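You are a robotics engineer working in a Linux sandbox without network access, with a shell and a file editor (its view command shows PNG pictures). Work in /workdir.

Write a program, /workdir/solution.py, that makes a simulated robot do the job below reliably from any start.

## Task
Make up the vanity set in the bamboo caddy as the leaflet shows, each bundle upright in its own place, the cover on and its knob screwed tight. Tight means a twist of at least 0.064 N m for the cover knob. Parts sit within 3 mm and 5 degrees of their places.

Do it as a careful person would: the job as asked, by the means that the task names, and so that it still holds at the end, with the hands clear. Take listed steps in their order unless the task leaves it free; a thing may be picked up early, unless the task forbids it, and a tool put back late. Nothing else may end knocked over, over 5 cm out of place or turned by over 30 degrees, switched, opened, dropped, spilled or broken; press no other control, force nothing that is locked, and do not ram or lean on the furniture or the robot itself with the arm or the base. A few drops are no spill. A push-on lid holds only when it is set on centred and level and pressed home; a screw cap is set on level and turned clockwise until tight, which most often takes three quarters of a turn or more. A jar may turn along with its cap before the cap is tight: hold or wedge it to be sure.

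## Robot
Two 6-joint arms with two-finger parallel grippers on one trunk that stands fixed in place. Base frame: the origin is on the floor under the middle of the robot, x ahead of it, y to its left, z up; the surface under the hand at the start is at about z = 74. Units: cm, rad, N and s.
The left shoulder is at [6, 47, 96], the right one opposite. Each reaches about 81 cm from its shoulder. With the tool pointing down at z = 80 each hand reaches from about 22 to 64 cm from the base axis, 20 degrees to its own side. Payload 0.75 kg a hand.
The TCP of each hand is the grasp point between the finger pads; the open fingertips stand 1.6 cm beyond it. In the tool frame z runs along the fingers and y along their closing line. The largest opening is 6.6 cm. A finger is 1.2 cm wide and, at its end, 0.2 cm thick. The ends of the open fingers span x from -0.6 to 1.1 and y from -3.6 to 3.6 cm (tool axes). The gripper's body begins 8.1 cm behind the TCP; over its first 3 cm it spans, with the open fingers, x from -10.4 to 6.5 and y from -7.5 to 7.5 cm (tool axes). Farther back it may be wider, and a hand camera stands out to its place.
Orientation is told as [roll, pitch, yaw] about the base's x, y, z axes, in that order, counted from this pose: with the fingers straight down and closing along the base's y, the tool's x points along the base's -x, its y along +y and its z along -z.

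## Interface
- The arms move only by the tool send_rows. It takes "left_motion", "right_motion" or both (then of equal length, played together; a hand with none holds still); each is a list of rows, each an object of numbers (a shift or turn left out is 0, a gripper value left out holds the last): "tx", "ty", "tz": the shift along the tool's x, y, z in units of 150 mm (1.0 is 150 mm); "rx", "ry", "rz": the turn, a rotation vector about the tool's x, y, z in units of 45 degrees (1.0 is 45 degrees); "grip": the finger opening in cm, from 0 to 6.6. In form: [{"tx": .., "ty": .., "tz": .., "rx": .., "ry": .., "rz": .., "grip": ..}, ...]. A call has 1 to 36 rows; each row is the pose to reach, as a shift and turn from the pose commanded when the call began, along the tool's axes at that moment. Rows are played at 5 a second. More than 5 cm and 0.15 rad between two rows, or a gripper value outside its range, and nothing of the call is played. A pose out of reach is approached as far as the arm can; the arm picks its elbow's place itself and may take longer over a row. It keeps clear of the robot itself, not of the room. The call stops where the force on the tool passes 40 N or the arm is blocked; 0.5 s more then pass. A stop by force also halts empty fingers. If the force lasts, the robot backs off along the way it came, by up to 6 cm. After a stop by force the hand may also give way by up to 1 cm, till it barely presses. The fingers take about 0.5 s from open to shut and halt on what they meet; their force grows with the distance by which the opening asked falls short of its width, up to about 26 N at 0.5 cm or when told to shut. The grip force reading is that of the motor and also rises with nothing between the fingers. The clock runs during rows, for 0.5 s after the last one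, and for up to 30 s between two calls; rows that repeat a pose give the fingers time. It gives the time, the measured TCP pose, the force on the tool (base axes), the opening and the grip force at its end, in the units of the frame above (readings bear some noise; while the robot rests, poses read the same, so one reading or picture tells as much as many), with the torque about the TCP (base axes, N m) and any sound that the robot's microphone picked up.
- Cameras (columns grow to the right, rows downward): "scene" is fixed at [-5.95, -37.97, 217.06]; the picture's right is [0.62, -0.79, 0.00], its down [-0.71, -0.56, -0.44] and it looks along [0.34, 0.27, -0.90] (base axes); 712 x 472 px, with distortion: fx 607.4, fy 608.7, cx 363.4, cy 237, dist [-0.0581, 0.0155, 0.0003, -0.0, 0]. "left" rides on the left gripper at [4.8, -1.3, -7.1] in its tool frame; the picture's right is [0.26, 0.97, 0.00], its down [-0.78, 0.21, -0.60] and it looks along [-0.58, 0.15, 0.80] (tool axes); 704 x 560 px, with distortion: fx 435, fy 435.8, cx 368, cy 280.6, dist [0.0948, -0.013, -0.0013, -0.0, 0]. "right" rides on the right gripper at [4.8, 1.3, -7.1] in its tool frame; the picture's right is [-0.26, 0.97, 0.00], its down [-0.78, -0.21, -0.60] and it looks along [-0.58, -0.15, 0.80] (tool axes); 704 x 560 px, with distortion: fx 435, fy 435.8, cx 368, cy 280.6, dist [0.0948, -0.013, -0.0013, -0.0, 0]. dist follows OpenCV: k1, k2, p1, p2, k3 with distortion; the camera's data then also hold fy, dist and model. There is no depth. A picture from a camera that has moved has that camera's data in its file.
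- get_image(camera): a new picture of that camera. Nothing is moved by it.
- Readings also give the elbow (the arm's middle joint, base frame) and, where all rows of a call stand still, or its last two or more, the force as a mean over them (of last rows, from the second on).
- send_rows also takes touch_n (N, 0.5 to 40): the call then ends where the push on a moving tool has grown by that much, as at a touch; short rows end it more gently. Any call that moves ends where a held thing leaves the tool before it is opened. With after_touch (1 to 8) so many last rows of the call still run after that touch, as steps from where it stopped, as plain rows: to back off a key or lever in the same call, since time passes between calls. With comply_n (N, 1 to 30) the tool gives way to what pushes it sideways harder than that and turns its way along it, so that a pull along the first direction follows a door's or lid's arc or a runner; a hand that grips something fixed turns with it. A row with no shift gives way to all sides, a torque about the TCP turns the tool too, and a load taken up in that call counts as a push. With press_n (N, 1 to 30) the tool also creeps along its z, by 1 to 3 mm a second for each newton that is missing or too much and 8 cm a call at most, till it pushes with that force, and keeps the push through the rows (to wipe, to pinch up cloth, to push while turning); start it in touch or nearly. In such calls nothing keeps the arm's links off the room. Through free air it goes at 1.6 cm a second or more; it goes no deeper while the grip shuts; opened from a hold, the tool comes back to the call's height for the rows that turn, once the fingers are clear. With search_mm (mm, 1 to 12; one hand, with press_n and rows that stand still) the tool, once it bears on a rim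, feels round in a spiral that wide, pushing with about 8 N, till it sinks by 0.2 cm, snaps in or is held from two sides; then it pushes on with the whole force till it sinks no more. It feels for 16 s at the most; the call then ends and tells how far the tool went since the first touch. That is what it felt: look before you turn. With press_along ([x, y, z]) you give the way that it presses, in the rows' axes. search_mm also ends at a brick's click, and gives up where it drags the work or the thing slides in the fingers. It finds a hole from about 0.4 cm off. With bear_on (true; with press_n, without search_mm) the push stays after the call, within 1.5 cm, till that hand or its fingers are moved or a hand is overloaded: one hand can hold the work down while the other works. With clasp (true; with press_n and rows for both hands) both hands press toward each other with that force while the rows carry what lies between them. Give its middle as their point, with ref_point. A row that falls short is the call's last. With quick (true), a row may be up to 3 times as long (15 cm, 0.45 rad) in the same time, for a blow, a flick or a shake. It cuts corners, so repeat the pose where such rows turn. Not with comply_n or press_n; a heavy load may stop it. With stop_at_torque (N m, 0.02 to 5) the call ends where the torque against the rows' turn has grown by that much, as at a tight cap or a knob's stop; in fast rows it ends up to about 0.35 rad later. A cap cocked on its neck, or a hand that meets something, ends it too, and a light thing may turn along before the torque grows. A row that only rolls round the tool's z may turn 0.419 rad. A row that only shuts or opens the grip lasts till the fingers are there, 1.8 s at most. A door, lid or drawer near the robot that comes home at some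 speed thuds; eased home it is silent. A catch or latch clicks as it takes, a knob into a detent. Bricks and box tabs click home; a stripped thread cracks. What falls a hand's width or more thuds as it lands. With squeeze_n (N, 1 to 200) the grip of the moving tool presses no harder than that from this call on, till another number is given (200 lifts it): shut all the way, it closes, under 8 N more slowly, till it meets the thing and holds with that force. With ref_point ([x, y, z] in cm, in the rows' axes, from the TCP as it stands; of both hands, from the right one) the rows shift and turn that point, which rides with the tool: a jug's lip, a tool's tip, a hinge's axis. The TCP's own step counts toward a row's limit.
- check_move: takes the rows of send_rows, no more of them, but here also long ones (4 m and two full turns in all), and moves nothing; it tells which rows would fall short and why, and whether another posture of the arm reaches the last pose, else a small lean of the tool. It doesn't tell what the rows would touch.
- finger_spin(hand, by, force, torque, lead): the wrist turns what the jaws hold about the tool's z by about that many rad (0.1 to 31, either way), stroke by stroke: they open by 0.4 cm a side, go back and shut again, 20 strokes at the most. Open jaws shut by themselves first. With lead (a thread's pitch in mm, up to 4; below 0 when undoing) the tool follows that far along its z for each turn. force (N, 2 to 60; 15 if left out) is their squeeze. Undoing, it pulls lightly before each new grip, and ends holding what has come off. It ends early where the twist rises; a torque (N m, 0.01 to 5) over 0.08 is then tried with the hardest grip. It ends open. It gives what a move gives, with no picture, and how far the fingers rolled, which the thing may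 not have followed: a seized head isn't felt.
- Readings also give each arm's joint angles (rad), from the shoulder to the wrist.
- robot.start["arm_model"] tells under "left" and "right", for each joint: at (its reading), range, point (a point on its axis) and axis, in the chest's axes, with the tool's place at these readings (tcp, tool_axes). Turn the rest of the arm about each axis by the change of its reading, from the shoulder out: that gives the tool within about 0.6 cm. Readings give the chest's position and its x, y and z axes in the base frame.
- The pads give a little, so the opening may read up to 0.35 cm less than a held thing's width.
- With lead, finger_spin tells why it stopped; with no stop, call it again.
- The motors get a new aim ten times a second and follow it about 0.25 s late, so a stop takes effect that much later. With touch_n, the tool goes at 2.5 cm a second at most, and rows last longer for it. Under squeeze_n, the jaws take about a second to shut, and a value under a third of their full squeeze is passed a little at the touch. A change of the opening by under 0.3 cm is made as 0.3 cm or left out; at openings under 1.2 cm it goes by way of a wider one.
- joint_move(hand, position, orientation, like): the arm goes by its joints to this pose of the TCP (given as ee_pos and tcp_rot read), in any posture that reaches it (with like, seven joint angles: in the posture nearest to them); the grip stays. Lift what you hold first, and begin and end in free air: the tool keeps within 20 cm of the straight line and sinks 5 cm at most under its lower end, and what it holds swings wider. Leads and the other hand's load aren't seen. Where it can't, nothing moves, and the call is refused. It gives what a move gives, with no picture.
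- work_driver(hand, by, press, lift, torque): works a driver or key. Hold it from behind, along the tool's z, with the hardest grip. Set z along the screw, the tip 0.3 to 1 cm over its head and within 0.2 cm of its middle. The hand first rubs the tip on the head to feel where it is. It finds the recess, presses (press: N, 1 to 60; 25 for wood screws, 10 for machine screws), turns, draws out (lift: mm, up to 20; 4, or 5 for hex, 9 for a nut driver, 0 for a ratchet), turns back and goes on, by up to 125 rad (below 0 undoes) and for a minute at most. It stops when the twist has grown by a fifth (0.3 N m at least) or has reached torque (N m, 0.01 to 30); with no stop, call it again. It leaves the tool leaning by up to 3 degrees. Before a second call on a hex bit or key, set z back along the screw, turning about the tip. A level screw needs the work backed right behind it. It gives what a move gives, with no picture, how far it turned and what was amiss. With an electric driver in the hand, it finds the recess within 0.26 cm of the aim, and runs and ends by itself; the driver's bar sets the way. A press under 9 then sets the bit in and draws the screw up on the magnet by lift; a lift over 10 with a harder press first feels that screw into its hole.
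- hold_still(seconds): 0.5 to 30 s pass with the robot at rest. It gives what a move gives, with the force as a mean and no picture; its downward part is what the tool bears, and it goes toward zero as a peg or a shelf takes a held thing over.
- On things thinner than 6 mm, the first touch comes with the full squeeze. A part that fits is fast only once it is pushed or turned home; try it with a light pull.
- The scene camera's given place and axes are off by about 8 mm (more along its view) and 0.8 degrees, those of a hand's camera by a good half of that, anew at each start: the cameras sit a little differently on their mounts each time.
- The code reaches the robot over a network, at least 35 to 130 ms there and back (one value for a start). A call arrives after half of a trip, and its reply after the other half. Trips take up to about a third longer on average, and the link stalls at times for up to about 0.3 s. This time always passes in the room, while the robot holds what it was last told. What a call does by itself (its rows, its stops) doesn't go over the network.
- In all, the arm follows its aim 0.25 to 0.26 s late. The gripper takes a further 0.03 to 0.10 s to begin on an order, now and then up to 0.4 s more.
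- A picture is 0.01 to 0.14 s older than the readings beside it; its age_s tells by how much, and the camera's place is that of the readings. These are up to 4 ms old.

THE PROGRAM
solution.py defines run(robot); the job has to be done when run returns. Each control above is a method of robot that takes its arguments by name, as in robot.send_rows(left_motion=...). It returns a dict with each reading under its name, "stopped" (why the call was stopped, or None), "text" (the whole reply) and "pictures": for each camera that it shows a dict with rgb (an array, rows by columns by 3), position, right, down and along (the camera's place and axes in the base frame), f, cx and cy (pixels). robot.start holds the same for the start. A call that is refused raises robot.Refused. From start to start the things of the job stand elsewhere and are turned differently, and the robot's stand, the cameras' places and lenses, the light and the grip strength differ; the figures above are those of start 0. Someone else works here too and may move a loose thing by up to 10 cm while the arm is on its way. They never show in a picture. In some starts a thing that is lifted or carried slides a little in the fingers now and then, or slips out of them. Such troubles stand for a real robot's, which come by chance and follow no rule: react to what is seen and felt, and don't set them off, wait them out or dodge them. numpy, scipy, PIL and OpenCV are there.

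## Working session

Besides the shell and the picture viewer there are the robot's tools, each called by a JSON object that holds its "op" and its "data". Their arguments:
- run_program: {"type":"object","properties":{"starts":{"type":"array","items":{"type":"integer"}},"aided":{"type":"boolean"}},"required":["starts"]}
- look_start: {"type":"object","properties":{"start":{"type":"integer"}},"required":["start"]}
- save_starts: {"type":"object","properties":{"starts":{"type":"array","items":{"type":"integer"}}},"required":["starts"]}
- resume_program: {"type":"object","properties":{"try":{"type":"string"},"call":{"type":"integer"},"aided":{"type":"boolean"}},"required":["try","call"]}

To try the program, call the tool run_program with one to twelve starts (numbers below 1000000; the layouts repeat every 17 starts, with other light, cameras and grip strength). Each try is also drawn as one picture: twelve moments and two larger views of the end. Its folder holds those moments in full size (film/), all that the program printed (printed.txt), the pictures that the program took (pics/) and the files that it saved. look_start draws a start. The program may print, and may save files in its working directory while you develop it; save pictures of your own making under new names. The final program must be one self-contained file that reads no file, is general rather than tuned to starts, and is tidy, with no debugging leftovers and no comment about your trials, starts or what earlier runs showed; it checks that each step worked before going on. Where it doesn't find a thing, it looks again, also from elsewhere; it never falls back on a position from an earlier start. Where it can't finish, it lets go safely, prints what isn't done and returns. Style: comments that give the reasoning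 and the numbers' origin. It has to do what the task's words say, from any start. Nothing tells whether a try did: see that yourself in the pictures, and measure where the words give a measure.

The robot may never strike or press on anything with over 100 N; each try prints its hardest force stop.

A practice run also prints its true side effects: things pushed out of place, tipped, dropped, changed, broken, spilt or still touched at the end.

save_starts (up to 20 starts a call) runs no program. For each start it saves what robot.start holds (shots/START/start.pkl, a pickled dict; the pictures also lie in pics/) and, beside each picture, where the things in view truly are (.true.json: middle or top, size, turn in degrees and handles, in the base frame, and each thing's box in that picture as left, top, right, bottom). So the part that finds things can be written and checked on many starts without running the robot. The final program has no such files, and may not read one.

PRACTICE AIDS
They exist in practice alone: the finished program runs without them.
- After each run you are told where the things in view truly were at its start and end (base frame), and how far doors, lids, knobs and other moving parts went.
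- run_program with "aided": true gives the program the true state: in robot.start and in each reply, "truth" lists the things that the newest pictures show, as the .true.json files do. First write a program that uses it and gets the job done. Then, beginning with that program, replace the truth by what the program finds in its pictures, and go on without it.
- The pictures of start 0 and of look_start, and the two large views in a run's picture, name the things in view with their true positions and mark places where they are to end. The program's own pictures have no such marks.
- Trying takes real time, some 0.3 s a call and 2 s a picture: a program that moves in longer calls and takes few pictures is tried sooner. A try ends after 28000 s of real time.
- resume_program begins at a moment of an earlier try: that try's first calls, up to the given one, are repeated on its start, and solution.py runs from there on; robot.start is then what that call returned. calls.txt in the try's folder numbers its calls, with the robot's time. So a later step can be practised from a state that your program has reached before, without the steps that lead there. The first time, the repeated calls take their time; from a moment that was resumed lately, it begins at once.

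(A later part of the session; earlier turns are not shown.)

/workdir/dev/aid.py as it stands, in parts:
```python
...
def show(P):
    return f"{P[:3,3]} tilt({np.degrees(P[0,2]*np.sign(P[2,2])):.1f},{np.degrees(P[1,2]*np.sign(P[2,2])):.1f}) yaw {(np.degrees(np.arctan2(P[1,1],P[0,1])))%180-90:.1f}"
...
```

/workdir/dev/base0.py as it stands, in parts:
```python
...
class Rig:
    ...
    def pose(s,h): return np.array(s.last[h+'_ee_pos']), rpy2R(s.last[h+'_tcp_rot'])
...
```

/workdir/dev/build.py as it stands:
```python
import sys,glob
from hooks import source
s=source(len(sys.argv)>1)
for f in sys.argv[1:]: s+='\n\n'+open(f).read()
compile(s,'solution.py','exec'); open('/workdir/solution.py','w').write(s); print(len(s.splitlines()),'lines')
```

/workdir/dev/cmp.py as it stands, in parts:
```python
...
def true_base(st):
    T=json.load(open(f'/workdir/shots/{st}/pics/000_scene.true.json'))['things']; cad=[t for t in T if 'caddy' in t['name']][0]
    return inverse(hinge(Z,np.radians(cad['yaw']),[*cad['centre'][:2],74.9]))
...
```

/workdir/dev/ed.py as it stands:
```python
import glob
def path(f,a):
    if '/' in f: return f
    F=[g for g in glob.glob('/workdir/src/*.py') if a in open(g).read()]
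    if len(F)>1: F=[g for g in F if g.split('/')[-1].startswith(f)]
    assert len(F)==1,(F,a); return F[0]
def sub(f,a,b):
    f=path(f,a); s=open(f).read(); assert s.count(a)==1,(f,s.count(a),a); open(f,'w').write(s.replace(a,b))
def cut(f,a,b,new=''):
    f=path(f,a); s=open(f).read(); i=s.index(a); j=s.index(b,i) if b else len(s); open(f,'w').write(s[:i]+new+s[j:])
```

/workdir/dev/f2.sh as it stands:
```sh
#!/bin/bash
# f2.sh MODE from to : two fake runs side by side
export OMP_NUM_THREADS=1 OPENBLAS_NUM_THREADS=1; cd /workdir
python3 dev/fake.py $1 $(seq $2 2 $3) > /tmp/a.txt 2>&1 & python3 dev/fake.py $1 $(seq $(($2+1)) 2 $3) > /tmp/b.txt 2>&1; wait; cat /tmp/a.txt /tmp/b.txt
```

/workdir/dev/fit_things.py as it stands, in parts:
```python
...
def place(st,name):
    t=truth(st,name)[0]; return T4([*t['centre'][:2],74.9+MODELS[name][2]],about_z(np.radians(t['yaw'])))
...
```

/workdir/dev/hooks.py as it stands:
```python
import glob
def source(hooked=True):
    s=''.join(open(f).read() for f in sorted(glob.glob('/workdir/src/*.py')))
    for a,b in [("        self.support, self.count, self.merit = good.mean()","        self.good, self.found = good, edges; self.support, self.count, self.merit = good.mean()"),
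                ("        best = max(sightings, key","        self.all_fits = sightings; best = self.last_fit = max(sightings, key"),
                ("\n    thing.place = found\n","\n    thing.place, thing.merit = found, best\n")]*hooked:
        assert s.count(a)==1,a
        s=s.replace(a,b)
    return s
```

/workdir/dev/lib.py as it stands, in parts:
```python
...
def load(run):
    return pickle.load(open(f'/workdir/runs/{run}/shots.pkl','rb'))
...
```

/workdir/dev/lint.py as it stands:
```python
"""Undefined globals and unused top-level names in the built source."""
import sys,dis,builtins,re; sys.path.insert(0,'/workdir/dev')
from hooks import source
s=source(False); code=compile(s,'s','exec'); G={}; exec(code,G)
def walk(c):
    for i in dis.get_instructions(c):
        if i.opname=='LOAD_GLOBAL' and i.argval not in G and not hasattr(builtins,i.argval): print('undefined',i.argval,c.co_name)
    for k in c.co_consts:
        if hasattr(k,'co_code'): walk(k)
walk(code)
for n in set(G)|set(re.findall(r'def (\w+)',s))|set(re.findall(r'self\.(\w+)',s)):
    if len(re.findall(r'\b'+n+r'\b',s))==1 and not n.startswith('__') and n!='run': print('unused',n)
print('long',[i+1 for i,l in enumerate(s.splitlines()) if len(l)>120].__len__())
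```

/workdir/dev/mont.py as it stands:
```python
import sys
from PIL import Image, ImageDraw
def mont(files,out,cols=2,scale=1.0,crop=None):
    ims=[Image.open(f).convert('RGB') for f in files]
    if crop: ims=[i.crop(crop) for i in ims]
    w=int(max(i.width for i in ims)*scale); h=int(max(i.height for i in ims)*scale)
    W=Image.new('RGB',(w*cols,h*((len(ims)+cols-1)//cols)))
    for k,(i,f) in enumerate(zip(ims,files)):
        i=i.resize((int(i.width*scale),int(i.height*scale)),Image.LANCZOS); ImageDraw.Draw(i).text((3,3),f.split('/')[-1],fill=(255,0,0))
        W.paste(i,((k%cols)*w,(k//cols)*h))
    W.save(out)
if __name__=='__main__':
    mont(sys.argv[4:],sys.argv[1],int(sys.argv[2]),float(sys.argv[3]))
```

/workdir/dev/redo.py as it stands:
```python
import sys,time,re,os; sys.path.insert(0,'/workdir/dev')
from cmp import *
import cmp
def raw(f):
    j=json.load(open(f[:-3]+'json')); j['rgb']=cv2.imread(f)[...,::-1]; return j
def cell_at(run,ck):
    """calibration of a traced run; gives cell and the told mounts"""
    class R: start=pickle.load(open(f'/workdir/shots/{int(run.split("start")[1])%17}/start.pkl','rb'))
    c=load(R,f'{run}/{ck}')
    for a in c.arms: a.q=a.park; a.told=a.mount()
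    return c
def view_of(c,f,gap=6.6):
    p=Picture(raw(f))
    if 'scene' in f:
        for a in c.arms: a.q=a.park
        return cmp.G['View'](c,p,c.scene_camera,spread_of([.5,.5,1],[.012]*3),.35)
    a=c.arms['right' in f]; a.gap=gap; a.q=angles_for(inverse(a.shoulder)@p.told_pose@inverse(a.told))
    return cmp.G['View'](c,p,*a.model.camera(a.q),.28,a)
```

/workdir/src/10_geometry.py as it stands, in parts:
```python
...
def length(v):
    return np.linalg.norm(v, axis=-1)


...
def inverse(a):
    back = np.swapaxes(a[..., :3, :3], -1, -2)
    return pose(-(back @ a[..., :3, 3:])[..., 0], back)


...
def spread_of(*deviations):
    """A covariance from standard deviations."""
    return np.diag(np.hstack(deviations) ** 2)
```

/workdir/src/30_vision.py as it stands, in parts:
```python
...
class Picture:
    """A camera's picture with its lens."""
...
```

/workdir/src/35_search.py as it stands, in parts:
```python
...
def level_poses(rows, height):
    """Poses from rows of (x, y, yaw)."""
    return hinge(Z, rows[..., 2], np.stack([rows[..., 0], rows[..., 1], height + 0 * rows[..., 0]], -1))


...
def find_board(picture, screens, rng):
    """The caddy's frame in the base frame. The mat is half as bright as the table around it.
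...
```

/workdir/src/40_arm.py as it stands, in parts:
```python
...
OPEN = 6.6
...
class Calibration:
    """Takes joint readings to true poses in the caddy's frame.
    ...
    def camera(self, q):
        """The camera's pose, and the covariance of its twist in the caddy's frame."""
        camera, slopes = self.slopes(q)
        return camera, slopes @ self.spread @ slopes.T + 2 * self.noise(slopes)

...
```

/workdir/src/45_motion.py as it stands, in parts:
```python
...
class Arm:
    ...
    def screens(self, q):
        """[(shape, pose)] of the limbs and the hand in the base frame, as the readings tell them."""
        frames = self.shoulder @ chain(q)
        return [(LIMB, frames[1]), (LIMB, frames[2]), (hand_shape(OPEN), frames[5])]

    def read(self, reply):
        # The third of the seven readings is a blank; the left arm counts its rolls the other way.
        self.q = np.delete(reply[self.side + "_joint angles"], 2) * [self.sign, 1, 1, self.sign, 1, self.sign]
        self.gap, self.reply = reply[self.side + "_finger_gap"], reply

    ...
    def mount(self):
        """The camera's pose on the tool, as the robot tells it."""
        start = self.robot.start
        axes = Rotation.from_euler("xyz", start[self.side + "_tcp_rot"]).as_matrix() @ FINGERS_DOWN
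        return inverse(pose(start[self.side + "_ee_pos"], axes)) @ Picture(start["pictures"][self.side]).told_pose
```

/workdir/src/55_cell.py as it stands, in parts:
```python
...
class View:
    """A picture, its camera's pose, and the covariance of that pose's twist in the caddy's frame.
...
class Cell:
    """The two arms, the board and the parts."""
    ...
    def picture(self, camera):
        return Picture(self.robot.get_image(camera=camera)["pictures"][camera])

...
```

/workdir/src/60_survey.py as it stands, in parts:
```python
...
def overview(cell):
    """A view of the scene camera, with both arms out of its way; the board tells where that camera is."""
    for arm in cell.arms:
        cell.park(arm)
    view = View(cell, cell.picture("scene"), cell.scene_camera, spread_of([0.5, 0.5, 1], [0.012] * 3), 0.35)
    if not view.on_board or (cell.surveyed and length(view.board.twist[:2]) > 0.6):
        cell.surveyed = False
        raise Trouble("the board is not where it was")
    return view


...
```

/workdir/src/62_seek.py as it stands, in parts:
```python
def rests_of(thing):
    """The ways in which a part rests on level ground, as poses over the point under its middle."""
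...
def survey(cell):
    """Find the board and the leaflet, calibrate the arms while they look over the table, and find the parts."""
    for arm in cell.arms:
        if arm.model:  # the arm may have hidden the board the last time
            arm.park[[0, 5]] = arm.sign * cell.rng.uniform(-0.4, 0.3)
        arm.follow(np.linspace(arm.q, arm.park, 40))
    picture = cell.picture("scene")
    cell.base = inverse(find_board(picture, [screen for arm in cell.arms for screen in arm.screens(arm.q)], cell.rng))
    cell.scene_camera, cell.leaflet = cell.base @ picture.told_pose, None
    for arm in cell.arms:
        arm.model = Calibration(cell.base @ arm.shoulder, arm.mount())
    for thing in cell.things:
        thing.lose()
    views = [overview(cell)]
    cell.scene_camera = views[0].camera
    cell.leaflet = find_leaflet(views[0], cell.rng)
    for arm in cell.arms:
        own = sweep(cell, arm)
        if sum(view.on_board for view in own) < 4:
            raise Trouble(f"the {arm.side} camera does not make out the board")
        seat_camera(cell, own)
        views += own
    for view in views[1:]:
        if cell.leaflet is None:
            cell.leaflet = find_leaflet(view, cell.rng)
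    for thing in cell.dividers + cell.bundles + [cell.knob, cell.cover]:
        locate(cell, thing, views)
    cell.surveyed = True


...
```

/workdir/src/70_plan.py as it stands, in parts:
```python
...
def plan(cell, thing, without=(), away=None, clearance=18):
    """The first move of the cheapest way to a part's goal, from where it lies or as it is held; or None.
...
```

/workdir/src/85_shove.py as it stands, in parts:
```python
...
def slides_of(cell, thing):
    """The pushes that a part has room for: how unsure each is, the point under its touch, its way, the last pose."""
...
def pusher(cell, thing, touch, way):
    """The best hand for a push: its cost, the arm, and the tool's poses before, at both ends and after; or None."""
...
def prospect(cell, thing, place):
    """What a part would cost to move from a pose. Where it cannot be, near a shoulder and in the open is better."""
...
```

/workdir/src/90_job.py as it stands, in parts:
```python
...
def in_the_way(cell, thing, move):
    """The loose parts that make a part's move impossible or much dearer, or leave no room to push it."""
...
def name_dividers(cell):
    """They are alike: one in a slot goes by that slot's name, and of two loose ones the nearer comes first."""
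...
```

{"op": "save_starts", "data": {"starts": [500020,500021,500022,500023,500024,500025,500026,500027,500028,500029,500030,500031,500032,500033,500034,500035,500036,500037,500038,500039]}}

```text
shots/500020: start.pkl, pics/000_scene.true.json, pics/000_right.true.json, pics/000_left.true.json
shots/500021: start.pkl, pics/000_scene.true.json, pics/000_right.true.json, pics/000_left.true.json
shots/500022: start.pkl, pics/000_scene.true.json, pics/000_right.true.json, pics/000_left.true.json
shots/500023: start.pkl, pics/000_scene.true.json, pics/000_right.true.json, pics/000_left.true.json
shots/500024: start.pkl, pics/000_scene.true.json, pics/000_right.true.json, pics/000_left.true.json
shots/500025: start.pkl, pics/000_scene.true.json, pics/000_right.true.json, pics/000_left.true.json
shots/500026: start.pkl, pics/000_scene.true.json, pics/000_right.true.json, pics/000_left.true.json
shots/500027: start.pkl, pics/000_scene.true.json, pics/000_right.true.json, pics/000_left.true.json
shots/500028: start.pkl, pics/000_scene.true.json, pics/000_right.true.json, pics/000_left.true.json
shots/500029: start.pkl, pics/000_scene.true.json, pics/000_right.true.json, pics/000_left.true.json
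shots/500030: start.pkl, pics/000_scene.true.json, pics/000_right.true.json, pics/000_left.true.json
shots/500031: start.pkl, pics/000_scene.true.json, pics/000_right.true.json, pics/000_left.true.json
shots/500032: start.pkl, pics/000_scene.true.json, pics/000_right.true.json, pics/000_left.true.json
shots/500033: start.pkl, pics/000_scene.true.json, pics/000_right.true.json, pics/000_left.true.json
shots/500034: start.pkl, pics/000_scene.true.json, pics/000_right.true.json, pics/000_left.true.json
shots/500035: start.pkl, pics/000_scene.true.json, pics/000_right.true.json, pics/000_left.true.json
shots/500036: start.pkl, pics/000_scene.true.json, pics/000_right.true.json, pics/000_left.true.json
shots/500037: start.pkl, pics/000_scene.true.json, pics/000_right.true.json, pics/000_left.true.json
shots/500038: start.pkl, pics/000_scene.true.json, pics/000_right.true.json, pics/000_left.true.json
shots/500039: start.pkl, pics/000_scene.true.json, pics/000_right.true.json, pics/000_left.true.json
```

{"op": "save_starts", "data": {"starts": [500040,500041,500042,500043,500044,500045,500046,500047,500048,500049,500050,500051,500052,500053,500054,500055,500056,500057,500058,500059]}}

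```text
shots/500040: start.pkl, pics/000_scene.true.json, pics/000_right.true.json, pics/000_left.true.json
shots/500041: start.pkl, pics/000_scene.true.json, pics/000_right.true.json, pics/000_left.true.json
shots/500042: start.pkl, pics/000_scene.true.json, pics/000_right.true.json, pics/000_left.true.json
shots/500043: start.pkl, pics/000_scene.true.json, pics/000_right.true.json, pics/000_left.true.json
shots/500044: start.pkl, pics/000_scene.true.json, pics/000_right.true.json, pics/000_left.true.json
shots/500045: start.pkl, pics/000_scene.true.json, pics/000_right.true.json, pics/000_left.true.json
shots/500046: start.pkl, pics/000_scene.true.json, pics/000_right.true.json, pics/000_left.true.json
shots/500047: start.pkl, pics/000_scene.true.json, pics/000_right.true.json, pics/000_left.true.json
shots/500048: start.pkl, pics/000_scene.true.json, pics/000_right.true.json, pics/000_left.true.json
shots/500049: start.pkl, pics/000_scene.true.json, pics/000_right.true.json, pics/000_left.true.json
shots/500050: start.pkl, pics/000_scene.true.json, pics/000_right.true.json, pics/000_left.true.json
shots/500051: start.pkl, pics/000_scene.true.json, pics/000_right.true.json, pics/000_left.true.json
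shots/500052: start.pkl, pics/000_scene.true.json, pics/000_right.true.json, pics/000_left.true.json
shots/500053: start.pkl, pics/000_scene.true.json, pics/000_right.true.json, pics/000_left.true.json
shots/500054: start.pkl, pics/000_scene.true.json, pics/000_right.true.json, pics/000_left.true.json
shots/500055: start.pkl, pics/000_scene.true.json, pics/000_right.true.json, pics/000_left.true.json
shots/500056: start.pkl, pics/000_scene.true.json, pics/000_right.true.json, pics/000_left.true.json
shots/500057: start.pkl, pics/000_scene.true.json, pics/000_right.true.json, pics/000_left.true.json
shots/500058: start.pkl, pics/000_scene.true.json, pics/000_right.true.json, pics/000_left.true.json
shots/500059: start.pkl, pics/000_scene.true.json, pics/000_right.true.json, pics/000_left.true.json
```

```bash
cd /workdir; export OMP_NUM_THREADS=1 OPENBLAS_NUM_THREADS=1; cat > dev/scenecam.py <<'E'
"""scenecam.py [max elevation] : board fit in the start's scene picture, by the camera's elevation"""
import sys,os; sys.path.insert(0,'/workdir/dev')
from cmp import *
rows=[]
for s in sorted(int(d) for d in os.listdir('/workdir/shots')):
    try: B=true_base(s); st=pickle.load(open(f'/workdir/shots/{s}/start.pkl','rb'))
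    except Exception as e: continue
    p=Picture(st['pictures']['scene']); e=(B@p.told_pose)[:3,3]; rows.append((np.degrees(np.arcsin(e[2]/length(e))),s,e))
rows.sort(key=lambda r:r[0]); print(len(rows),np.percentile([r[0] for r in rows],[5,10,25,50]))
S=[]
for el,s,e in rows:
    if el>float(sys.argv[1]): break
    class R: start=pickle.load(open(f'/workdir/shots/{s}/start.pkl','rb'))
    c=Cell(R); p=Picture(R.start['pictures']['scene']); c.picture=lambda n:p; c.park=lambda a:None
    c.base=inverse(find_board(p,[x for a in c.arms for x in a.screens(a.q)],c.rng)); c.scene_camera=c.base@p.told_pose; e0=c.scene_camera[:3,3]
    for a in c.arms: a.model=Calibration(c.base@a.shoulder,a.mount())
    try: v=overview(c)
    except Trouble: print(s,'el %.0f'%el,e.round(),'first',(e0-e).round(1),'TROUBLE'); continue
    c.scene_camera=v.camera; w=overview(c); S.append((v.board.support,length(w.board.twist[:2])))
    if el<50 or S[-1][0]<.5 or S[-1][1]>.3: print(s,'el %.0f'%el,e.round(),'first',(e0-e).round(1),'fit',(v.camera[:3,3]-e).round(1),'%.2f again %.2f'%S[-1],flush=True)
print(len(S),np.mean(S,0))
E
timeout 570 python3 dev/scenecam.py 70 | sed 's/  */ /g'
```

```text
137 [62.85 68.38 70.53 73.59]
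170136 el 22 [ 73. -28. 32.] first [5.4 0. 0. ] fit [4. 0.1 2.5] 0.51 again 0.32
40 el 39 [136. -76. 126.] first [13.7 18.2 0. ] TROUBLE
85 el 40 [ 78. -60. 81.] first [-2.5 -0.2 0. ] fit [ 0.5 -0.6 -2.1] 0.82 again 0.44
59 el 41 [ 93. -35. 88.] first [1.8 0.9 0. ] fit [0.9 0.3 1. ] 0.75 again 0.12
91 el 47 [ 58. -24. 68.] first [-0.5 -1.2 0. ] fit [ 0.6 -0.9 -0.4] 0.82 again 0.15
10 el 49 [ 68. -77. 117.] first [-1.5 -1.5 0. ] fit [ 0.6 -2. -1.3] 0.79 again 0.25
500033 el 63 [ 27. -47. 107.] first [0.9 4. 0. ] fit [0.8 2.8 0.3] 0.76 again 0.38
79 el 68 [ 34. -40. 128.] first [0. 1.9 0. ] fit [ 1.5 1.5 -0.7] 0.71 again 0.33
500054 el 69 [-21. -37. 111.] first [1.3 0.9 0. ] fit [1.7 0.2 0.4] 0.44 again 0.48
500043 el 69 [-32. -21. 100.] first [ 3.3 -0.8 0. ] fit [ 2.4 -0.1 -1.3] 0.45 again 1.49
27 [0.71 0.2 ]
```

```bash
cd /workdir; export OMP_NUM_THREADS=1 OPENBLAS_NUM_THREADS=1; python3 - <<'E'
import sys; sys.path.insert(0,'dev')
from ed import *
sub('60','''    view = View(cell, cell.picture("scene"), cell.scene_camera, spread_of([0.5, 0.5, 1], [0.012] * 3), 0.35)
    if not view.on_board or (cell.surveyed and length(view.board.twist[:2]) > 0.6):
''','''    # An error in the camera's height moves the board along the line of sight, the farther the lower the camera is.
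    sight = np.r_[cell.scene_camera[:3, 3] / cell.scene_camera[2, 3], 0, 0, 0]
    spread = spread_of([0.5] * 3, [0.012] * 3) + np.outer(sight, sight)
    view = View(cell, cell.picture("scene"), cell.scene_camera, spread, 0.35)
    shift = view.board.twist - view.board.twist[2] * sight
    if not view.on_board or (cell.surveyed and length(shift[:2]) > 0.6):
''')
E
sed -i 's/length(w.board.twist\[:2\])/length(w.board.twist[:2]-w.board.twist[2]*e[:2]\/e[2])/' dev/scenecam.py; timeout 400 python3 dev/scenecam.py 70 | sed 's/  */ /g'; ls -d runs/*start40 runs/*start85 runs/*start59 runs/*start91; tail -qn2 runs/*start40/printed.txt | cut -c1-80; grep -h '^!!' runs/*start40/log.txt | cut -c1-60 | head -8
cat > /tmp/b.py <<'E'
import sys; sys.path.insert(0,'/workdir/dev')
from redo import *
for d in sorted(glob.glob('/workdir/runs/073*')):
    run=os.path.basename(d); F=sorted(glob.glob(d+'/pics/*scene.png'))[1:7]; P=[Picture(raw(f)) for f in F]
    class R: start=pickle.load(open(f'/workdir/shots/{int(run.split("start")[1])%17}/start.pkl','rb'))
    c=Cell(R); c.park=lambda a:None
    for a in c.arms: a.q=a.park
    c.base=inverse(find_board(P[0],[x for a in c.arms for x in a.screens(a.q)],c.rng)); c.scene_camera=c.base@P[0].told_pose; o=[]
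    for a in c.arms: a.model=Calibration(c.base@a.shoulder,a.mount())
    for i,p in enumerate(P[1:]):
        c.picture=lambda n:p; v=overview(c); e=c.scene_camera[:3,3]; t=v.board.twist; o.append('%.2f/%.2f'%(v.board.support,length(t[:2]-t[2]*e[:2]/e[2])))
        if not i: c.scene_camera=v.camera
    print(run[-3:],*o)
E
python3 /tmp/b.py
```

```text
137 [62.85 68.38 70.53 73.59]
170136 el 22 [ 73. -28. 32.] first [5.4 0. 0. ] fit [-0.8 0.9 -0.2] 0.82 again 0.00
40 el 39 [136. -76. 126.] first [13.7 18.2 0. ] TROUBLE
85 el 40 [ 78. -60. 81.] first [-2.5 -0.2 0. ] fit [-0.1 -0.7 -0.3] 0.81 again 0.15
59 el 41 [ 93. -35. 88.] first [1.8 0.9 0. ] fit [0.9 0.3 1.1] 0.73 again 0.02
91 el 47 [ 58. -24. 68.] first [-0.5 -1.2 0. ] fit [ 0.6 -0.8 -0.1] 0.79 again 0.01
10 el 49 [ 68. -77. 117.] first [-1.5 -1.5 0. ] fit [ 0.4 -2.3 0.2] 0.80 again 0.02
500016 el 68 [ -9. -38. 98.] first [2.1 0.1 0. ] fit [ 1.6 0. -0.1] 0.45 again 1.47
73 el 69 [ 22. -32. 100.] first [-0.9 0.4 0. ] fit [-0.5 -0.5 0.5] 0.47 again 0.07
500043 el 69 [-32. -21. 100.] first [ 3.3 -0.8 0. ] fit [ 2.4 -0.1 -1.1] 0.44 again 1.27
27 [0.69 0.13]
runs/030_start40
runs/032_start40
runs/043_start40
runs/043_start85
runs/043_start91
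ABORT
calls 161 robot 407s real 506s cpu 50 {'send_rows': 350, 'get_image': 94}
ABORT
calls 190 robot 365s real 693s cpu 55 {'send_rows': 549, 'get_image': 68}
['pin 0,2/59', 'blu -1,1/13', 'bla 0,-1/15']
calls 625 robot 1261s real 2375s cpu 100 {'send_rows': 2011, 'get_image': 180}
!! the cover is not found
!! the cover is not found
!! the cover is not found
!! the cover is not found
!! ABORT
!! calls 161 robot 407s real 506s cpu 50 {'send_rows': 350, 
!! the board is not where it was
!! the board is not where it was
135 0.68/0.01 0.72/0.04 0.73/0.04 0.72/0.04
136 0.83/2.36 0.81/0.01 0.82/0.01 0.81/0.00 0.81/0.00
137 0.61/0.03 0.61/0.01 0.61/0.02 0.61/0.01 0.61/0.01
138 0.64/0.88 0.65/0.03 0.63/0.04 0.65/0.03 0.64/0.03
139 0.77/0.28 0.74/0.01 0.76/0.01 0.75/0.01 0.74/0.01
140 0.65/0.11 0.62/0.02
141 0.69/0.03 0.69/0.01
142 0.65/0.08 0.71/0.02ls: cannot access 'runs/*start59': No such file or directory
```

```bash
cd /workdir; export OMP_NUM_THREADS=1 OPENBLAS_NUM_THREADS=1; python3 - <<'E'
import sys; sys.path.insert(0,'dev')
from ed import *
sub('62','''    views = [overview(cell)]
    cell.scene_camera = views[0].camera
''','''    for _ in range(2):  # from that rough guess, one fit may stop short
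        views = [overview(cell)]
        cell.scene_camera = views[0].camera
''')
E
cat > /tmp/w5.py <<'E'
import sys; sys.argv=['','','0']; exec(open('/workdir/dev/ways.py').read())
import os
for s in (170137,170136):
    class R: start=pickle.load(open(f'/workdir/shots/{s%17}/start.pkl','rb'))
    for ck in sorted(int(os.path.basename(f)[2:-3]) for f in glob.glob(f'/workdir/runs/073_start{s}/at*.ck')):
        c=load(R,f'073_start{s}/at{ck}')
        if all(t.place is not None for t in c.things) and any(abs(t.place[2,2])<.5 for t in c.dividers): break
    name_dividers(c); t=c.dividers[0]; t.last=t.place
    for a in c.arms: a.q=a.park; a.gap=OPEN
    print(s,ck,show(t.place),[o.name for o in in_the_way(c,t,None)],plan(c,c.cover,away=t.place[:3,3]) is not None, plan(c,c.cover) is not None)
    for rm in (0,1):
        if rm: c.cover.place=pose((-15,-10,2.9))
        S=list(slides_of(c,t)); ok=[(w[:2].round(0).tolist(),round(prospect(c,t,e))) for d,to,w,e in S if pusher(c,t,to,w)]; print(' ',len(S),plan(c,t) is not None,ok[:8])
E
timeout 560 python3 /tmp/w5.py | sed 's/  */ /g'
```

```text
170137 232 [ 1. -3.12 2.02] tilt(-57.2,0.0) yaw 31.4 [] False True
 84 False []
 79 False []
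170136 191 [3.44 5.82 0.17] tilt(-57.2,-3.1) yaw 3.1 ['cover'] True True
 13 False []
 49 False [([-3.0, -0.0], 147), ([-6.0, -0.0], 150), ([3.0, 0.0], 142), ([6.0, 0.0], 11)]
```

```bash
cd /workdir; export OMP_NUM_THREADS=1 OPENBLAS_NUM_THREADS=1; cat > /tmp/w5.py <<'E'
import sys; sys.argv=['','','0']; exec(open('/workdir/dev/ways.py').read())
s=170137
class R: start=pickle.load(open(f'/workdir/shots/{s%17}/start.pkl','rb'))
c=load(R,f'073_start{s}/at232'); name_dividers(c); t=c.dividers[0]
t.last=t.place=level_poses(np.array([1.65,6.95,np.radians(66.6)]),0)@rests_of(t)[0]
for a in c.arms: a.q=a.park; a.gap=OPEN
print(show(t.place),show(c.cover.place),[o.name for o in in_the_way(c,t,None)],[plan(c,c.cover,away=t.place[:3,3],clearance=k) is not None for k in (18,14)])
for rm in (0,1):
    if rm: c.cover.place=pose((-15,-10,2.9))
    S=list(slides_of(c,t)); ok=[(w[:2].round(0).tolist(),round(prospect(c,t,e))) for d,to,w,e in S if pusher(c,t,to,w)]; print(' ',len(S),plan(c,t) is not None,sorted(ok,key=lambda o:o[1])[:6])
E
timeout 560 python3 /tmp/w5.py | sed 's/  */ /g'
```

```text
[1.65 6.95 0.17] tilt(22.8,52.6) yaw 66.6 [ 7.75 15.04 2.9 ] tilt(-0.0,-0.0) yaw 5.0 ['cover'] [False, True]
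 20 False []
 61 False []
```

```bash
cd /workdir; export OMP_NUM_THREADS=1 OPENBLAS_NUM_THREADS=1; python3 dev/lint.py; timeout 500 dev/f2.sh 0 0 16 | grep -c OK; python3 dev/build.py; cp -r src dev/bak/v074; cp solution.py dev/bak/solution_074.py; diff dev/bak/solution_068.py solution.py | grep -c '^>'
```

```text
long 0
17
2665 lines
47
```

{"op": "run_program", "data": {"starts": [59,500016,500043,500054,170143,170145,170146,170147,170149,170150,170151,170159]}}

```text
start 59: the program ran to its end; ended at 1049 s after 499 calls; force stops 0; side effects: none; picture: runs/077_start59/film.png
truly, at the start (base frame, cm): divider middle [52.2, -3.2, 78.5], turned -84.0 degrees; divider middle [52.8, -9.2, 78.5], turned -84.0 degrees; pink swab bundle middle [24.5, 19.5, 75.8], turned -86.0 degrees; blue banded pad stack middle [53.3, 45.7, 75.9], turned -172.0 degrees; black swab bundle middle [37.2, 6.6, 78.6], turned 40.0 degrees; clear cover middle [60.4, -15.2, 78.1], turned 180.0 degrees; cover knob middle [46.9, -6.5, 76.2], turned -137.0 degrees; bamboo caddy middle [45.7, 11.2, 76.9], turned -84.0 degrees; vanity set kitting board middle [46.7, 11.3, 75.2], turned -84.0 degrees
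truly, at the end (base frame, cm): divider middle [45.4, 13.7, 78.8], turned -84.0 degrees; divider middle [45.9, 8.7, 78.8], turned -84.0 degrees; pink swab bundle middle [45.2, 16.3, 79.2], turned 129.0 degrees; blue banded pad stack middle [45.6, 11.3, 78.9], turned -11.0 degrees; black swab bundle middle [46.2, 6.3, 79.2], turned 90.0 degrees; clear cover middle [45.6, 11.3, 81.5], turned -85.0 degrees; cover knob middle [45.6, 11.3, 85.2], turned 120.0 degrees; bamboo caddy middle [45.7, 11.2, 76.9], turned -84.0 degrees
The vanity set is made up.

start 500016: the program ran to its end; ended at 1220 s after 617 calls; force stops 0; side effects: none; picture: runs/077_start500016/film.png
truly, at the start (base frame, cm): divider middle [59.2, -20.5, 78.5], turned -87.0 degrees; divider middle [59.5, -26.5, 78.5], turned -87.0 degrees; pink swab bundle middle [32.5, 4.1, 75.8], turned 90.0 degrees; blue banded pad stack middle [71.9, 14.2, 77.4], turned 82.0 degrees; black swab bundle middle [45.8, -7.6, 78.6], turned -136.0 degrees; clear cover middle [65.5, -5.9, 78.3], turned -114.0 degrees; cover knob middle [40.9, 10.9, 76.2], turned 64.0 degrees; bamboo caddy middle [53.5, -5.7, 76.9], turned -87.0 degrees; vanity set kitting board middle [54.5, -5.7, 75.2], turned -87.0 degrees
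truly, at the end (base frame, cm): divider middle [53.4, -3.2, 78.8], turned -88.0 degrees; divider middle [53.6, -8.2, 78.8], turned -88.0 degrees; pink swab bundle middle [53.4, -0.7, 79.2], turned -147.0 degrees; blue banded pad stack middle [53.5, -5.9, 78.9], turned 95.0 degrees; black swab bundle middle [53.6, -10.6, 79.2], turned -40.0 degrees; clear cover middle [53.5, -5.7, 81.5], turned -88.0 degrees; cover knob middle [53.5, -5.7, 85.2], turned 76.0 degrees
the pad stack is not where it was
stopped in row 6 (right hand): the held thing left the tool; the commanded pose is now the measured one
The vanity set is made up.

start 500043: the program ran to its end; ended at 1028 s after 509 calls; force stops 0; side effects: none; picture: runs/077_start500043/film.png
truly, at the start (base frame, cm): divider middle [51.0, -10.0, 78.5], turned -91.0 degrees; divider middle [50.9, -16.0, 78.5], turned -91.0 degrees; pink swab bundle middle [36.2, 0.3, 78.6], turned -135.0 degrees; blue banded pad stack middle [59.7, 25.1, 78.3], turned 17.0 degrees; black swab bundle middle [36.0, 29.6, 78.6], turned 80.0 degrees; clear cover middle [61.0, 8.4, 78.3], turned 123.0 degrees; cover knob middle [31.2, 23.2, 75.3], turned -15.0 degrees; bamboo caddy middle [46.2, 5.1, 76.9], turned -91.0 degrees; vanity set kitting board middle [47.2, 5.1, 75.2], turned -91.0 degrees
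truly, at the end (base frame, cm): divider middle [46.3, 7.6, 78.8], turned -91.0 degrees; divider middle [46.2, 2.6, 78.8], turned -91.0 degrees; pink swab bundle middle [46.4, 10.2, 79.2], turned -165.0 degrees; blue banded pad stack middle [46.3, 5.2, 78.9], turned -57.0 degrees; black swab bundle middle [46.2, 0.1, 79.2], turned 101.0 degrees; clear cover middle [46.2, 5.1, 81.5], turned 88.0 degrees; cover knob middle [46.2, 5.1, 85.2], turned 74.0 degrees
the left divider catches
the pad stack is not where it was
The vanity set is made up.

start 500054: the program ran to its end; ended at 1068 s after 512 calls; force stops 0; side effects: none; picture: runs/077_start500054/film.png
truly, at the start (base frame, cm): divider middle [47.7, -15.9, 78.5], turned -88.0 degrees; divider middle [47.9, -21.9, 78.5], turned -88.0 degrees; pink swab bundle middle [45.4, 13.4, 78.6], turned 73.0 degrees; blue banded pad stack middle [55.4, 13.3, 78.3], turned -99.0 degrees; black swab bundle middle [31.8, 15.0, 78.6], turned -109.0 degrees; clear cover middle [58.0, -5.9, 78.3], turned -82.0 degrees; cover knob middle [23.8, -17.0, 75.3], turned 61.0 degrees; bamboo caddy middle [42.2, -1.1, 76.9], turned -88.0 degrees; vanity set kitting board middle [43.2, -1.0, 75.2], turned -88.0 degrees
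truly, at the end (base frame, cm): divider middle [42.1, 1.4, 78.8], turned -89.0 degrees; divider middle [42.3, -3.5, 78.8], turned -88.0 degrees; pink swab bundle middle [42.1, 4.0, 79.2], turned -64.0 degrees; blue banded pad stack middle [42.2, -0.9, 78.9], turned -165.0 degrees; black swab bundle middle [42.2, -6.0, 79.2], turned -85.0 degrees; clear cover middle [42.2, -1.0, 81.5], turned -89.0 degrees; cover knob middle [42.2, -1.0, 85.2], turned -164.0 degrees
The vanity set is made up.

start 170143: the program ran to its end; ended at 993 s after 488 calls; force stops 0; side effects: none; picture: runs/077_start170143/film.png
truly, at the start (base frame, cm): divider middle [49.5, -20.6, 78.5], turned -86.0 degrees; divider middle [49.9, -26.6, 78.5], turned -86.0 degrees; pink swab bundle middle [33.9, -0.9, 78.6], turned -73.0 degrees; blue banded pad stack middle [59.7, -19.0, 78.3], turned 70.0 degrees; black swab bundle middle [38.2, -21.5, 78.6], turned 96.0 degrees; clear cover middle [55.2, -1.7, 78.3], turned -94.0 degrees; cover knob middle [48.6, -31.4, 76.2], turned 12.0 degrees; bamboo caddy middle [43.6, -6.0, 76.9], turned -86.0 degrees; vanity set kitting board middle [44.6, -5.9, 75.2], turned -86.0 degrees
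truly, at the end (base frame, cm): divider middle [43.4, -3.5, 78.8], turned -87.0 degrees; divider middle [43.7, -8.5, 78.8], turned -87.0 degrees; pink swab bundle middle [43.3, -1.1, 79.2], turned -101.0 degrees; blue banded pad stack middle [43.5, -5.9, 78.9], turned 138.0 degrees; black swab bundle middle [43.9, -10.9, 79.2], turned 17.0 degrees; clear cover middle [43.6, -5.9, 81.5], turned -87.0 degrees; cover knob middle [43.6, -5.9, 85.2], turned 175.0 degrees
The vanity set is made up.

start 170145: the program ran to its end; ended at 1189 s after 562 calls; force stops 0; side effects: none; picture: runs/077_start170145/film.png
truly, at the start (base frame, cm): divider middle [55.9, -20.7, 78.5], turned -91.0 degrees; divider middle [55.8, -26.7, 78.5], turned -91.0 degrees; pink swab bundle middle [42.0, 1.2, 78.6], turned -118.0 degrees; blue banded pad stack middle [62.8, 12.1, 78.3], turned -87.0 degrees; black swab bundle middle [54.2, 20.5, 78.6], turned -91.0 degrees; clear cover middle [61.0, -9.5, 78.3], turned 99.0 degrees; cover knob middle [45.5, -17.3, 76.2], turned 13.0 degrees; bamboo caddy middle [51.2, -5.6, 76.9], turned -91.0 degrees; vanity set kitting board middle [52.2, -5.7, 75.2], turned -91.0 degrees
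truly, at the end (base frame, cm): divider middle [51.2, -3.1, 78.8], turned -92.0 degrees; divider middle [51.1, -8.1, 78.8], turned -92.0 degrees; pink swab bundle middle [51.3, -0.6, 79.2], turned -83.0 degrees; blue banded pad stack middle [51.2, -5.6, 78.9], turned -124.0 degrees; black swab bundle middle [51.0, -10.5, 79.2], turned -53.0 degrees; clear cover middle [51.2, -5.6, 81.5], turned 88.0 degrees; cover knob middle [51.2, -5.6, 85.2], turned -30.0 degrees
stopped in row 7 (right hand): the held thing left the tool; the commanded pose is now the measured one
The vanity set is made up.

start 170146: the program ran to its end; ended at 1040 s after 513 calls; force stops 0; side effects: none; picture: runs/077_start170146/film.png
truly, at the start (base frame, cm): divider middle [52.7, -23.9, 78.5], turned -95.0 degrees; divider middle [52.1, -29.9, 78.5], turned -95.0 degrees; pink swab bundle middle [47.6, 26.3, 75.8], turned 179.0 degrees; blue banded pad stack middle [59.7, 12.8, 78.3], turned -26.0 degrees; black swab bundle middle [42.9, 9.8, 78.6], turned -157.0 degrees; clear cover middle [62.8, -16.8, 78.3], turned -117.0 degrees; cover knob middle [35.7, -19.2, 76.2], turned -93.0 degrees; bamboo caddy middle [49.0, -8.5, 76.9], turned -95.0 degrees; vanity set kitting board middle [50.0, -8.6, 75.2], turned -95.0 degrees
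truly, at the end (base frame, cm): divider middle [49.3, -6.0, 78.8], turned -95.0 degrees; divider middle [48.8, -11.0, 78.8], turned -95.0 degrees; pink swab bundle middle [49.6, -3.6, 79.2], turned 29.0 degrees; blue banded pad stack middle [49.0, -8.5, 78.9], turned -15.0 degrees; black swab bundle middle [48.4, -13.4, 79.2], turned -106.0 degrees; clear cover middle [49.0, -8.5, 81.5], turned -96.0 degrees; cover knob middle [49.0, -8.5, 85.2], turned 174.0 degrees
the left divider catches
the right divider catches
The vanity set is made up.

start 170147: the program ran to its end; ended at 1214 s after 662 calls; force stops 0; side effects: none; picture: runs/077_start170147/film.png
truly, at the start (base frame, cm): divider middle [48.9, -12.0, 78.5], turned -87.0 degrees; divider middle [49.2, -18.0, 78.5], turned -87.0 degrees; pink swab bundle middle [42.2, 24.8, 78.6], turned -74.0 degrees; blue banded pad stack middle [59.9, -13.4, 78.3], turned -122.0 degrees; black swab bundle middle [30.8, -0.1, 78.6], turned 131.0 degrees; clear cover middle [55.4, 16.9, 78.3], turned -68.0 degrees; cover knob middle [45.7, -26.8, 75.3], turned 143.0 degrees; bamboo caddy middle [43.1, 2.7, 76.9], turned -87.0 degrees; vanity set kitting board middle [44.1, 2.7, 75.2], turned -87.0 degrees
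truly, at the end (base frame, cm): divider middle [42.9, 5.1, 78.8], turned -87.0 degrees; divider middle [43.2, 0.1, 78.8], turned -87.0 degrees; pink swab bundle middle [42.8, 7.7, 79.2], turned 89.0 degrees; blue banded pad stack middle [43.1, 2.7, 78.9], turned -53.0 degrees; black swab bundle middle [43.3, -2.4, 79.2], turned -140.0 degrees; clear cover middle [43.1, 2.6, 81.5], turned -88.0 degrees; cover knob middle [43.1, 2.6, 85.2], turned 96.0 degrees
the left divider catches
The vanity set is made up.

start 170149: the program ran to its end; ended at 907 s after 433 calls; force stops 0; side effects: none; picture: runs/077_start170149/film.png
truly, at the start (base frame, cm): divider middle [46.1, -7.8, 78.5], turned -93.0 degrees; divider middle [45.8, -13.8, 78.5], turned -93.0 degrees; pink swab bundle middle [43.5, 25.8, 78.6], turned 172.0 degrees; blue banded pad stack middle [53.6, 19.8, 78.3], turned 100.0 degrees; black swab bundle middle [29.7, 21.5, 78.6], turned -13.0 degrees; clear cover middle [56.8, -9.7, 78.3], turned 62.0 degrees; cover knob middle [34.1, 10.9, 76.2], turned 179.0 degrees; bamboo caddy middle [41.8, 7.4, 76.9], turned -93.0 degrees; vanity set kitting board middle [42.8, 7.3, 75.2], turned -93.0 degrees
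truly, at the end (base frame, cm): divider middle [41.9, 9.9, 78.8], turned -93.0 degrees; divider middle [41.6, 4.9, 78.8], turned -93.0 degrees; pink swab bundle middle [42.0, 12.4, 79.2], turned 98.0 degrees; blue banded pad stack middle [41.7, 7.5, 78.9], turned -81.0 degrees; black swab bundle middle [41.5, 2.5, 79.2], turned -168.0 degrees; clear cover middle [41.8, 7.4, 81.5], turned 87.0 degrees; cover knob middle [41.8, 7.4, 85.2], turned 59.0 degrees
The vanity set is made up.

start 170150: the program ran to its end; ended at 1091 s after 542 calls; force stops 0; side effects: none; picture: runs/077_start170150/film.png
truly, at the start (base frame, cm): divider middle [44.7, -6.6, 78.5], turned -87.0 degrees; divider middle [45.0, -12.6, 78.5], turned -87.0 degrees; pink swab bundle middle [39.6, 29.0, 78.6], turned -53.0 degrees; blue banded pad stack middle [61.0, 9.2, 75.8], turned -83.0 degrees; black swab bundle middle [29.6, 24.4, 78.6], turned 107.0 degrees; clear cover middle [49.4, 8.7, 78.3], turned -87.0 degrees; cover knob middle [38.3, -8.1, 76.2], turned -106.0 degrees; bamboo caddy middle [38.9, 8.2, 76.9], turned -87.0 degrees; vanity set kitting board middle [39.9, 8.2, 75.2], turned -87.0 degrees
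truly, at the end (base frame, cm): divider middle [38.8, 10.7, 78.8], turned -88.0 degrees; divider middle [39.0, 5.6, 78.8], turned -87.0 degrees; pink swab bundle middle [38.7, 13.2, 79.2], turned -31.0 degrees; blue banded pad stack middle [38.8, 8.2, 78.9], turned 128.0 degrees; black swab bundle middle [39.2, 3.2, 79.2], turned -36.0 degrees; clear cover middle [38.9, 8.2, 81.5], turned 92.0 degrees; cover knob middle [38.9, 8.2, 85.2], turned 166.0 degrees; bamboo caddy middle [38.9, 8.2, 76.9], turned -87.0 degrees
the left divider catches
the left divider catches
The vanity set is made up.

start 170151: the program ran to its end; ended at 1006 s after 522 calls; force stops 0; side effects: none; picture: runs/077_start170151/film.png
truly, at the start (base frame, cm): divider middle [44.9, -10.2, 78.5], turned -95.0 degrees; divider middle [44.4, -16.1, 78.5], turned -95.0 degrees; pink swab bundle middle [39.2, 27.9, 78.6], turned 125.0 degrees; blue banded pad stack middle [57.5, 18.0, 78.3], turned 56.0 degrees; black swab bundle middle [28.0, -2.2, 78.6], turned 149.0 degrees; clear cover middle [51.8, 4.2, 78.3], turned -95.0 degrees; cover knob middle [38.6, -11.1, 76.2], turned 171.0 degrees; bamboo caddy middle [41.4, 5.2, 76.9], turned -95.0 degrees; vanity set kitting board middle [42.4, 5.1, 75.2], turned -95.0 degrees
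truly, at the end (base frame, cm): divider middle [41.6, 7.7, 78.8], turned -96.0 degrees; divider middle [41.1, 2.8, 78.8], turned -96.0 degrees; pink swab bundle middle [41.9, 10.3, 79.2], turned 8.0 degrees; blue banded pad stack middle [41.4, 5.2, 78.9], turned -2.0 degrees; black swab bundle middle [40.8, 0.2, 79.2], turned 153.0 degrees; clear cover middle [41.4, 5.2, 81.5], turned -96.0 degrees; cover knob middle [41.4, 5.2, 85.2], turned 75.0 degrees
the cover slides in the fingers
The vanity set is made up.

start 170159: the program ran to its end; ended at 1129 s after 562 calls; force stops 0; side effects: none; picture: runs/077_start170159/film.png
truly, at the start (base frame, cm): divider middle [49.3, -13.1, 78.5], turned -88.0 degrees; divider middle [49.5, -19.1, 78.5], turned -88.0 degrees; pink swab bundle middle [37.8, 36.3, 75.8], turned -174.0 degrees; blue banded pad stack middle [64.8, -1.7, 77.4], turned -84.0 degrees; black swab bundle middle [33.4, 19.7, 78.6], turned -41.0 degrees; clear cover middle [59.3, 11.4, 78.3], turned -115.0 degrees; cover knob middle [41.7, -22.4, 76.2], turned -21.0 degrees; bamboo caddy middle [43.8, 1.7, 76.9], turned -88.0 degrees; vanity set kitting board middle [44.8, 1.7, 75.2], turned -88.0 degrees
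truly, at the end (base frame, cm): divider middle [43.8, 4.2, 78.8], turned -88.0 degrees; divider middle [43.8, -0.8, 78.8], turned -89.0 degrees; pink swab bundle middle [43.8, 6.8, 79.2], turned 58.0 degrees; blue banded pad stack middle [43.7, 1.8, 78.9], turned -25.0 degrees; black swab bundle middle [43.8, -3.2, 79.2], turned -168.0 degrees; clear cover middle [43.8, 1.8, 81.5], turned -89.0 degrees; cover knob middle [43.8, 1.8, 85.2], turned -61.0 degrees
the right divider catches
the pad stack is not where it was
The vanity set is made up.
```

```bash
cd /workdir; cmp solution.py dev/bak/solution_074.py && echo same; cmp solution.py runs/077_start59/solution.py && echo same-as-run
cat > /tmp/chk.py <<'E'
import numpy as np
D={
59:((45.7,11.2,-84),[(45.4,13.7),(45.9,8.7),(45.2,16.3),(45.6,11.3),(46.2,6.3),(45.6,11.3)]),
500016:((53.5,-5.7,-87),[(53.4,-3.2),(53.6,-8.2),(53.4,-0.7),(53.5,-5.9),(53.6,-10.6),(53.5,-5.7)]),
500043:((46.2,5.1,-91),[(46.3,7.6),(46.2,2.6),(46.4,10.2),(46.3,5.2),(46.2,0.1),(46.2,5.1)]),
500054:((42.2,-1.1,-88),[(42.1,1.4),(42.3,-3.5),(42.1,4.0),(42.2,-0.9),(42.2,-6.0),(42.2,-1.0)]),
143:((43.6,-6.0,-86),[(43.4,-3.5),(43.7,-8.5),(43.3,-1.1),(43.5,-5.9),(43.9,-10.9),(43.6,-5.9)]),
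145:((51.2,-5.6,-91),[(51.2,-3.1),(51.1,-8.1),(51.3,-0.6),(51.2,-5.6),(51.0,-10.5),(51.2,-5.6)]),
146:((49.0,-8.5,-95),[(49.3,-6.0),(48.8,-11.0),(49.6,-3.6),(49.0,-8.5),(48.4,-13.4),(49.0,-8.5)]),
147:((43.1,2.7,-87),[(42.9,5.1),(43.2,0.1),(42.8,7.7),(43.1,2.7),(43.3,-2.4),(43.1,2.6)]),
149:((41.8,7.4,-93),[(41.9,9.9),(41.6,4.9),(42.0,12.4),(41.7,7.5),(41.5,2.5),(41.8,7.4)]),
150:((38.9,8.2,-87),[(38.8,10.7),(39.0,5.6),(38.7,13.2),(38.8,8.2),(39.2,3.2),(38.9,8.2)]),
151:((41.4,5.2,-95),[(41.6,7.7),(41.1,2.8),(41.9,10.3),(41.4,5.2),(40.8,0.2),(41.4,5.2)]),
159:((43.8,1.7,-88),[(43.8,4.2),(43.8,-0.8),(43.8,6.8),(43.7,1.8),(43.8,-3.2),(43.8,1.8)])}
G=[-2.5,2.5,-5,0,5,0]
for k,((x,y,t),ps) in D.items():
    a=np.radians(t); ax=np.array([np.cos(a),np.sin(a)])
    print(k,*['%.1f'%(10*np.linalg.norm(np.array(p)-(x,y)-g*ax)) for p,g in zip(ps,G)])
E
python3 /tmp/chk.py; for s in 500016 170145; do echo $s $(ls runs/077_start$s/pics/*scene.png | xargs -n1 basename | tr '\n' ' '); done
python3 dev/mont.py /tmp/m.png 2 0.8 $(ls runs/077_start500016/pics/*scene.png | tail -1) $(ls runs/077_start170145/pics/*scene.png | tail -1)
python3 dev/mont.py /tmp/e.png 4 0.45 $(for d in runs/077_*; do ls $d/film/*.png | tail -1; done)
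```

```text
same
same-as-run
59 0.4 0.6 1.3 1.4 0.8 1.4
500016 0.3 0.3 1.6 2.0 1.9 0.0
500043 0.6 0.4 1.5 1.4 0.9 0.0
500054 0.1 1.0 1.3 2.0 2.0 1.0
143 0.3 0.7 1.0 1.4 1.0 1.0
145 0.4 0.6 0.1 0.0 1.5 0.0
146 0.8 0.2 1.8 0.0 1.8 0.0
147 1.2 1.1 0.4 0.0 1.2 1.0
149 0.3 0.7 0.6 1.4 1.0 0.0
150 0.3 1.1 0.6 1.0 0.4 0.0
151 0.2 1.2 1.4 0.0 1.7 0.0
159 0.9 0.9 2.0 1.4 2.0 1.0
500016 000_scene.png 004_scene.png 005_scene.png 006_scene.png 223_scene.png 248_scene.png
170145 000_scene.png 004_scene.png 005_scene.png 006_scene.png 376_scene.png
```

View /tmp/m.png

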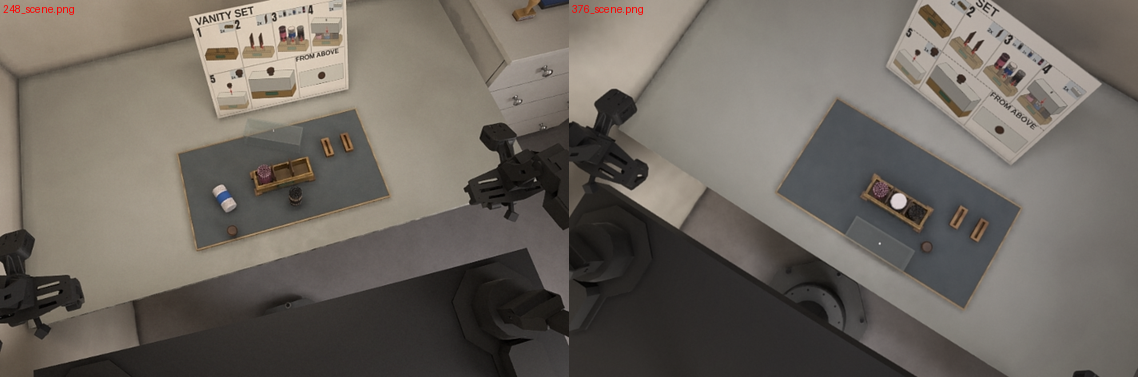

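View /tmp/e.png

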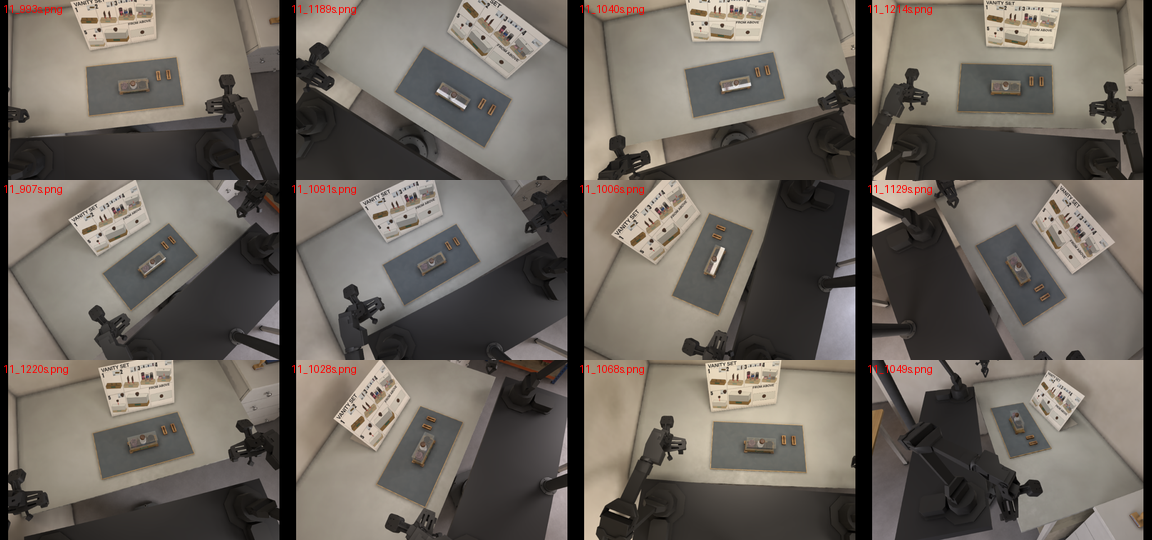

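```bash
cd /workdir; grep -nEi "trial|practice|debug|todo|earlier run|start [0-9]|seed|truth|pickle|imwrite|open\(|\.load\(|layout" solution.py | cut -c1-150; grep -n "^import\|^from" solution.py | tr '\n' ' '; grep -c "print(" solution.py; awk 'length>120' solution.py | wc -l; sed -n 1,22p solution.py
```

```text
10:from collections import namedtuple 11:from contextlib import suppress 12:from copy import copy 13:from functools import lru_cache 14:from itertools import product 16:import cv2 17:import numpy as np 18:from scipy.spatial import ConvexHull 19:from scipy.spatial.transform import Rotation 3
0
"""Makes up the vanity set: two dividers, three bundles, the cover and its knob.

The arms' readings are off by more than the parts' clearances, so all is measured
against the board that carries the caddy. Each hand picture of the board refines
that arm's calibration, and each part is found by fitting its edges to pictures.
The next step always follows from where the parts were last seen, so a part that
is moved, slips or jams is simply found and taken again. Units: cm, rad, N.
"""

from collections import namedtuple
from contextlib import suppress
from copy import copy
from functools import lru_cache
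from itertools import product

import cv2
import numpy as np
from scipy.spatial import ConvexHull
from scipy.spatial.transform import Rotation


class Trouble(Exception):
```

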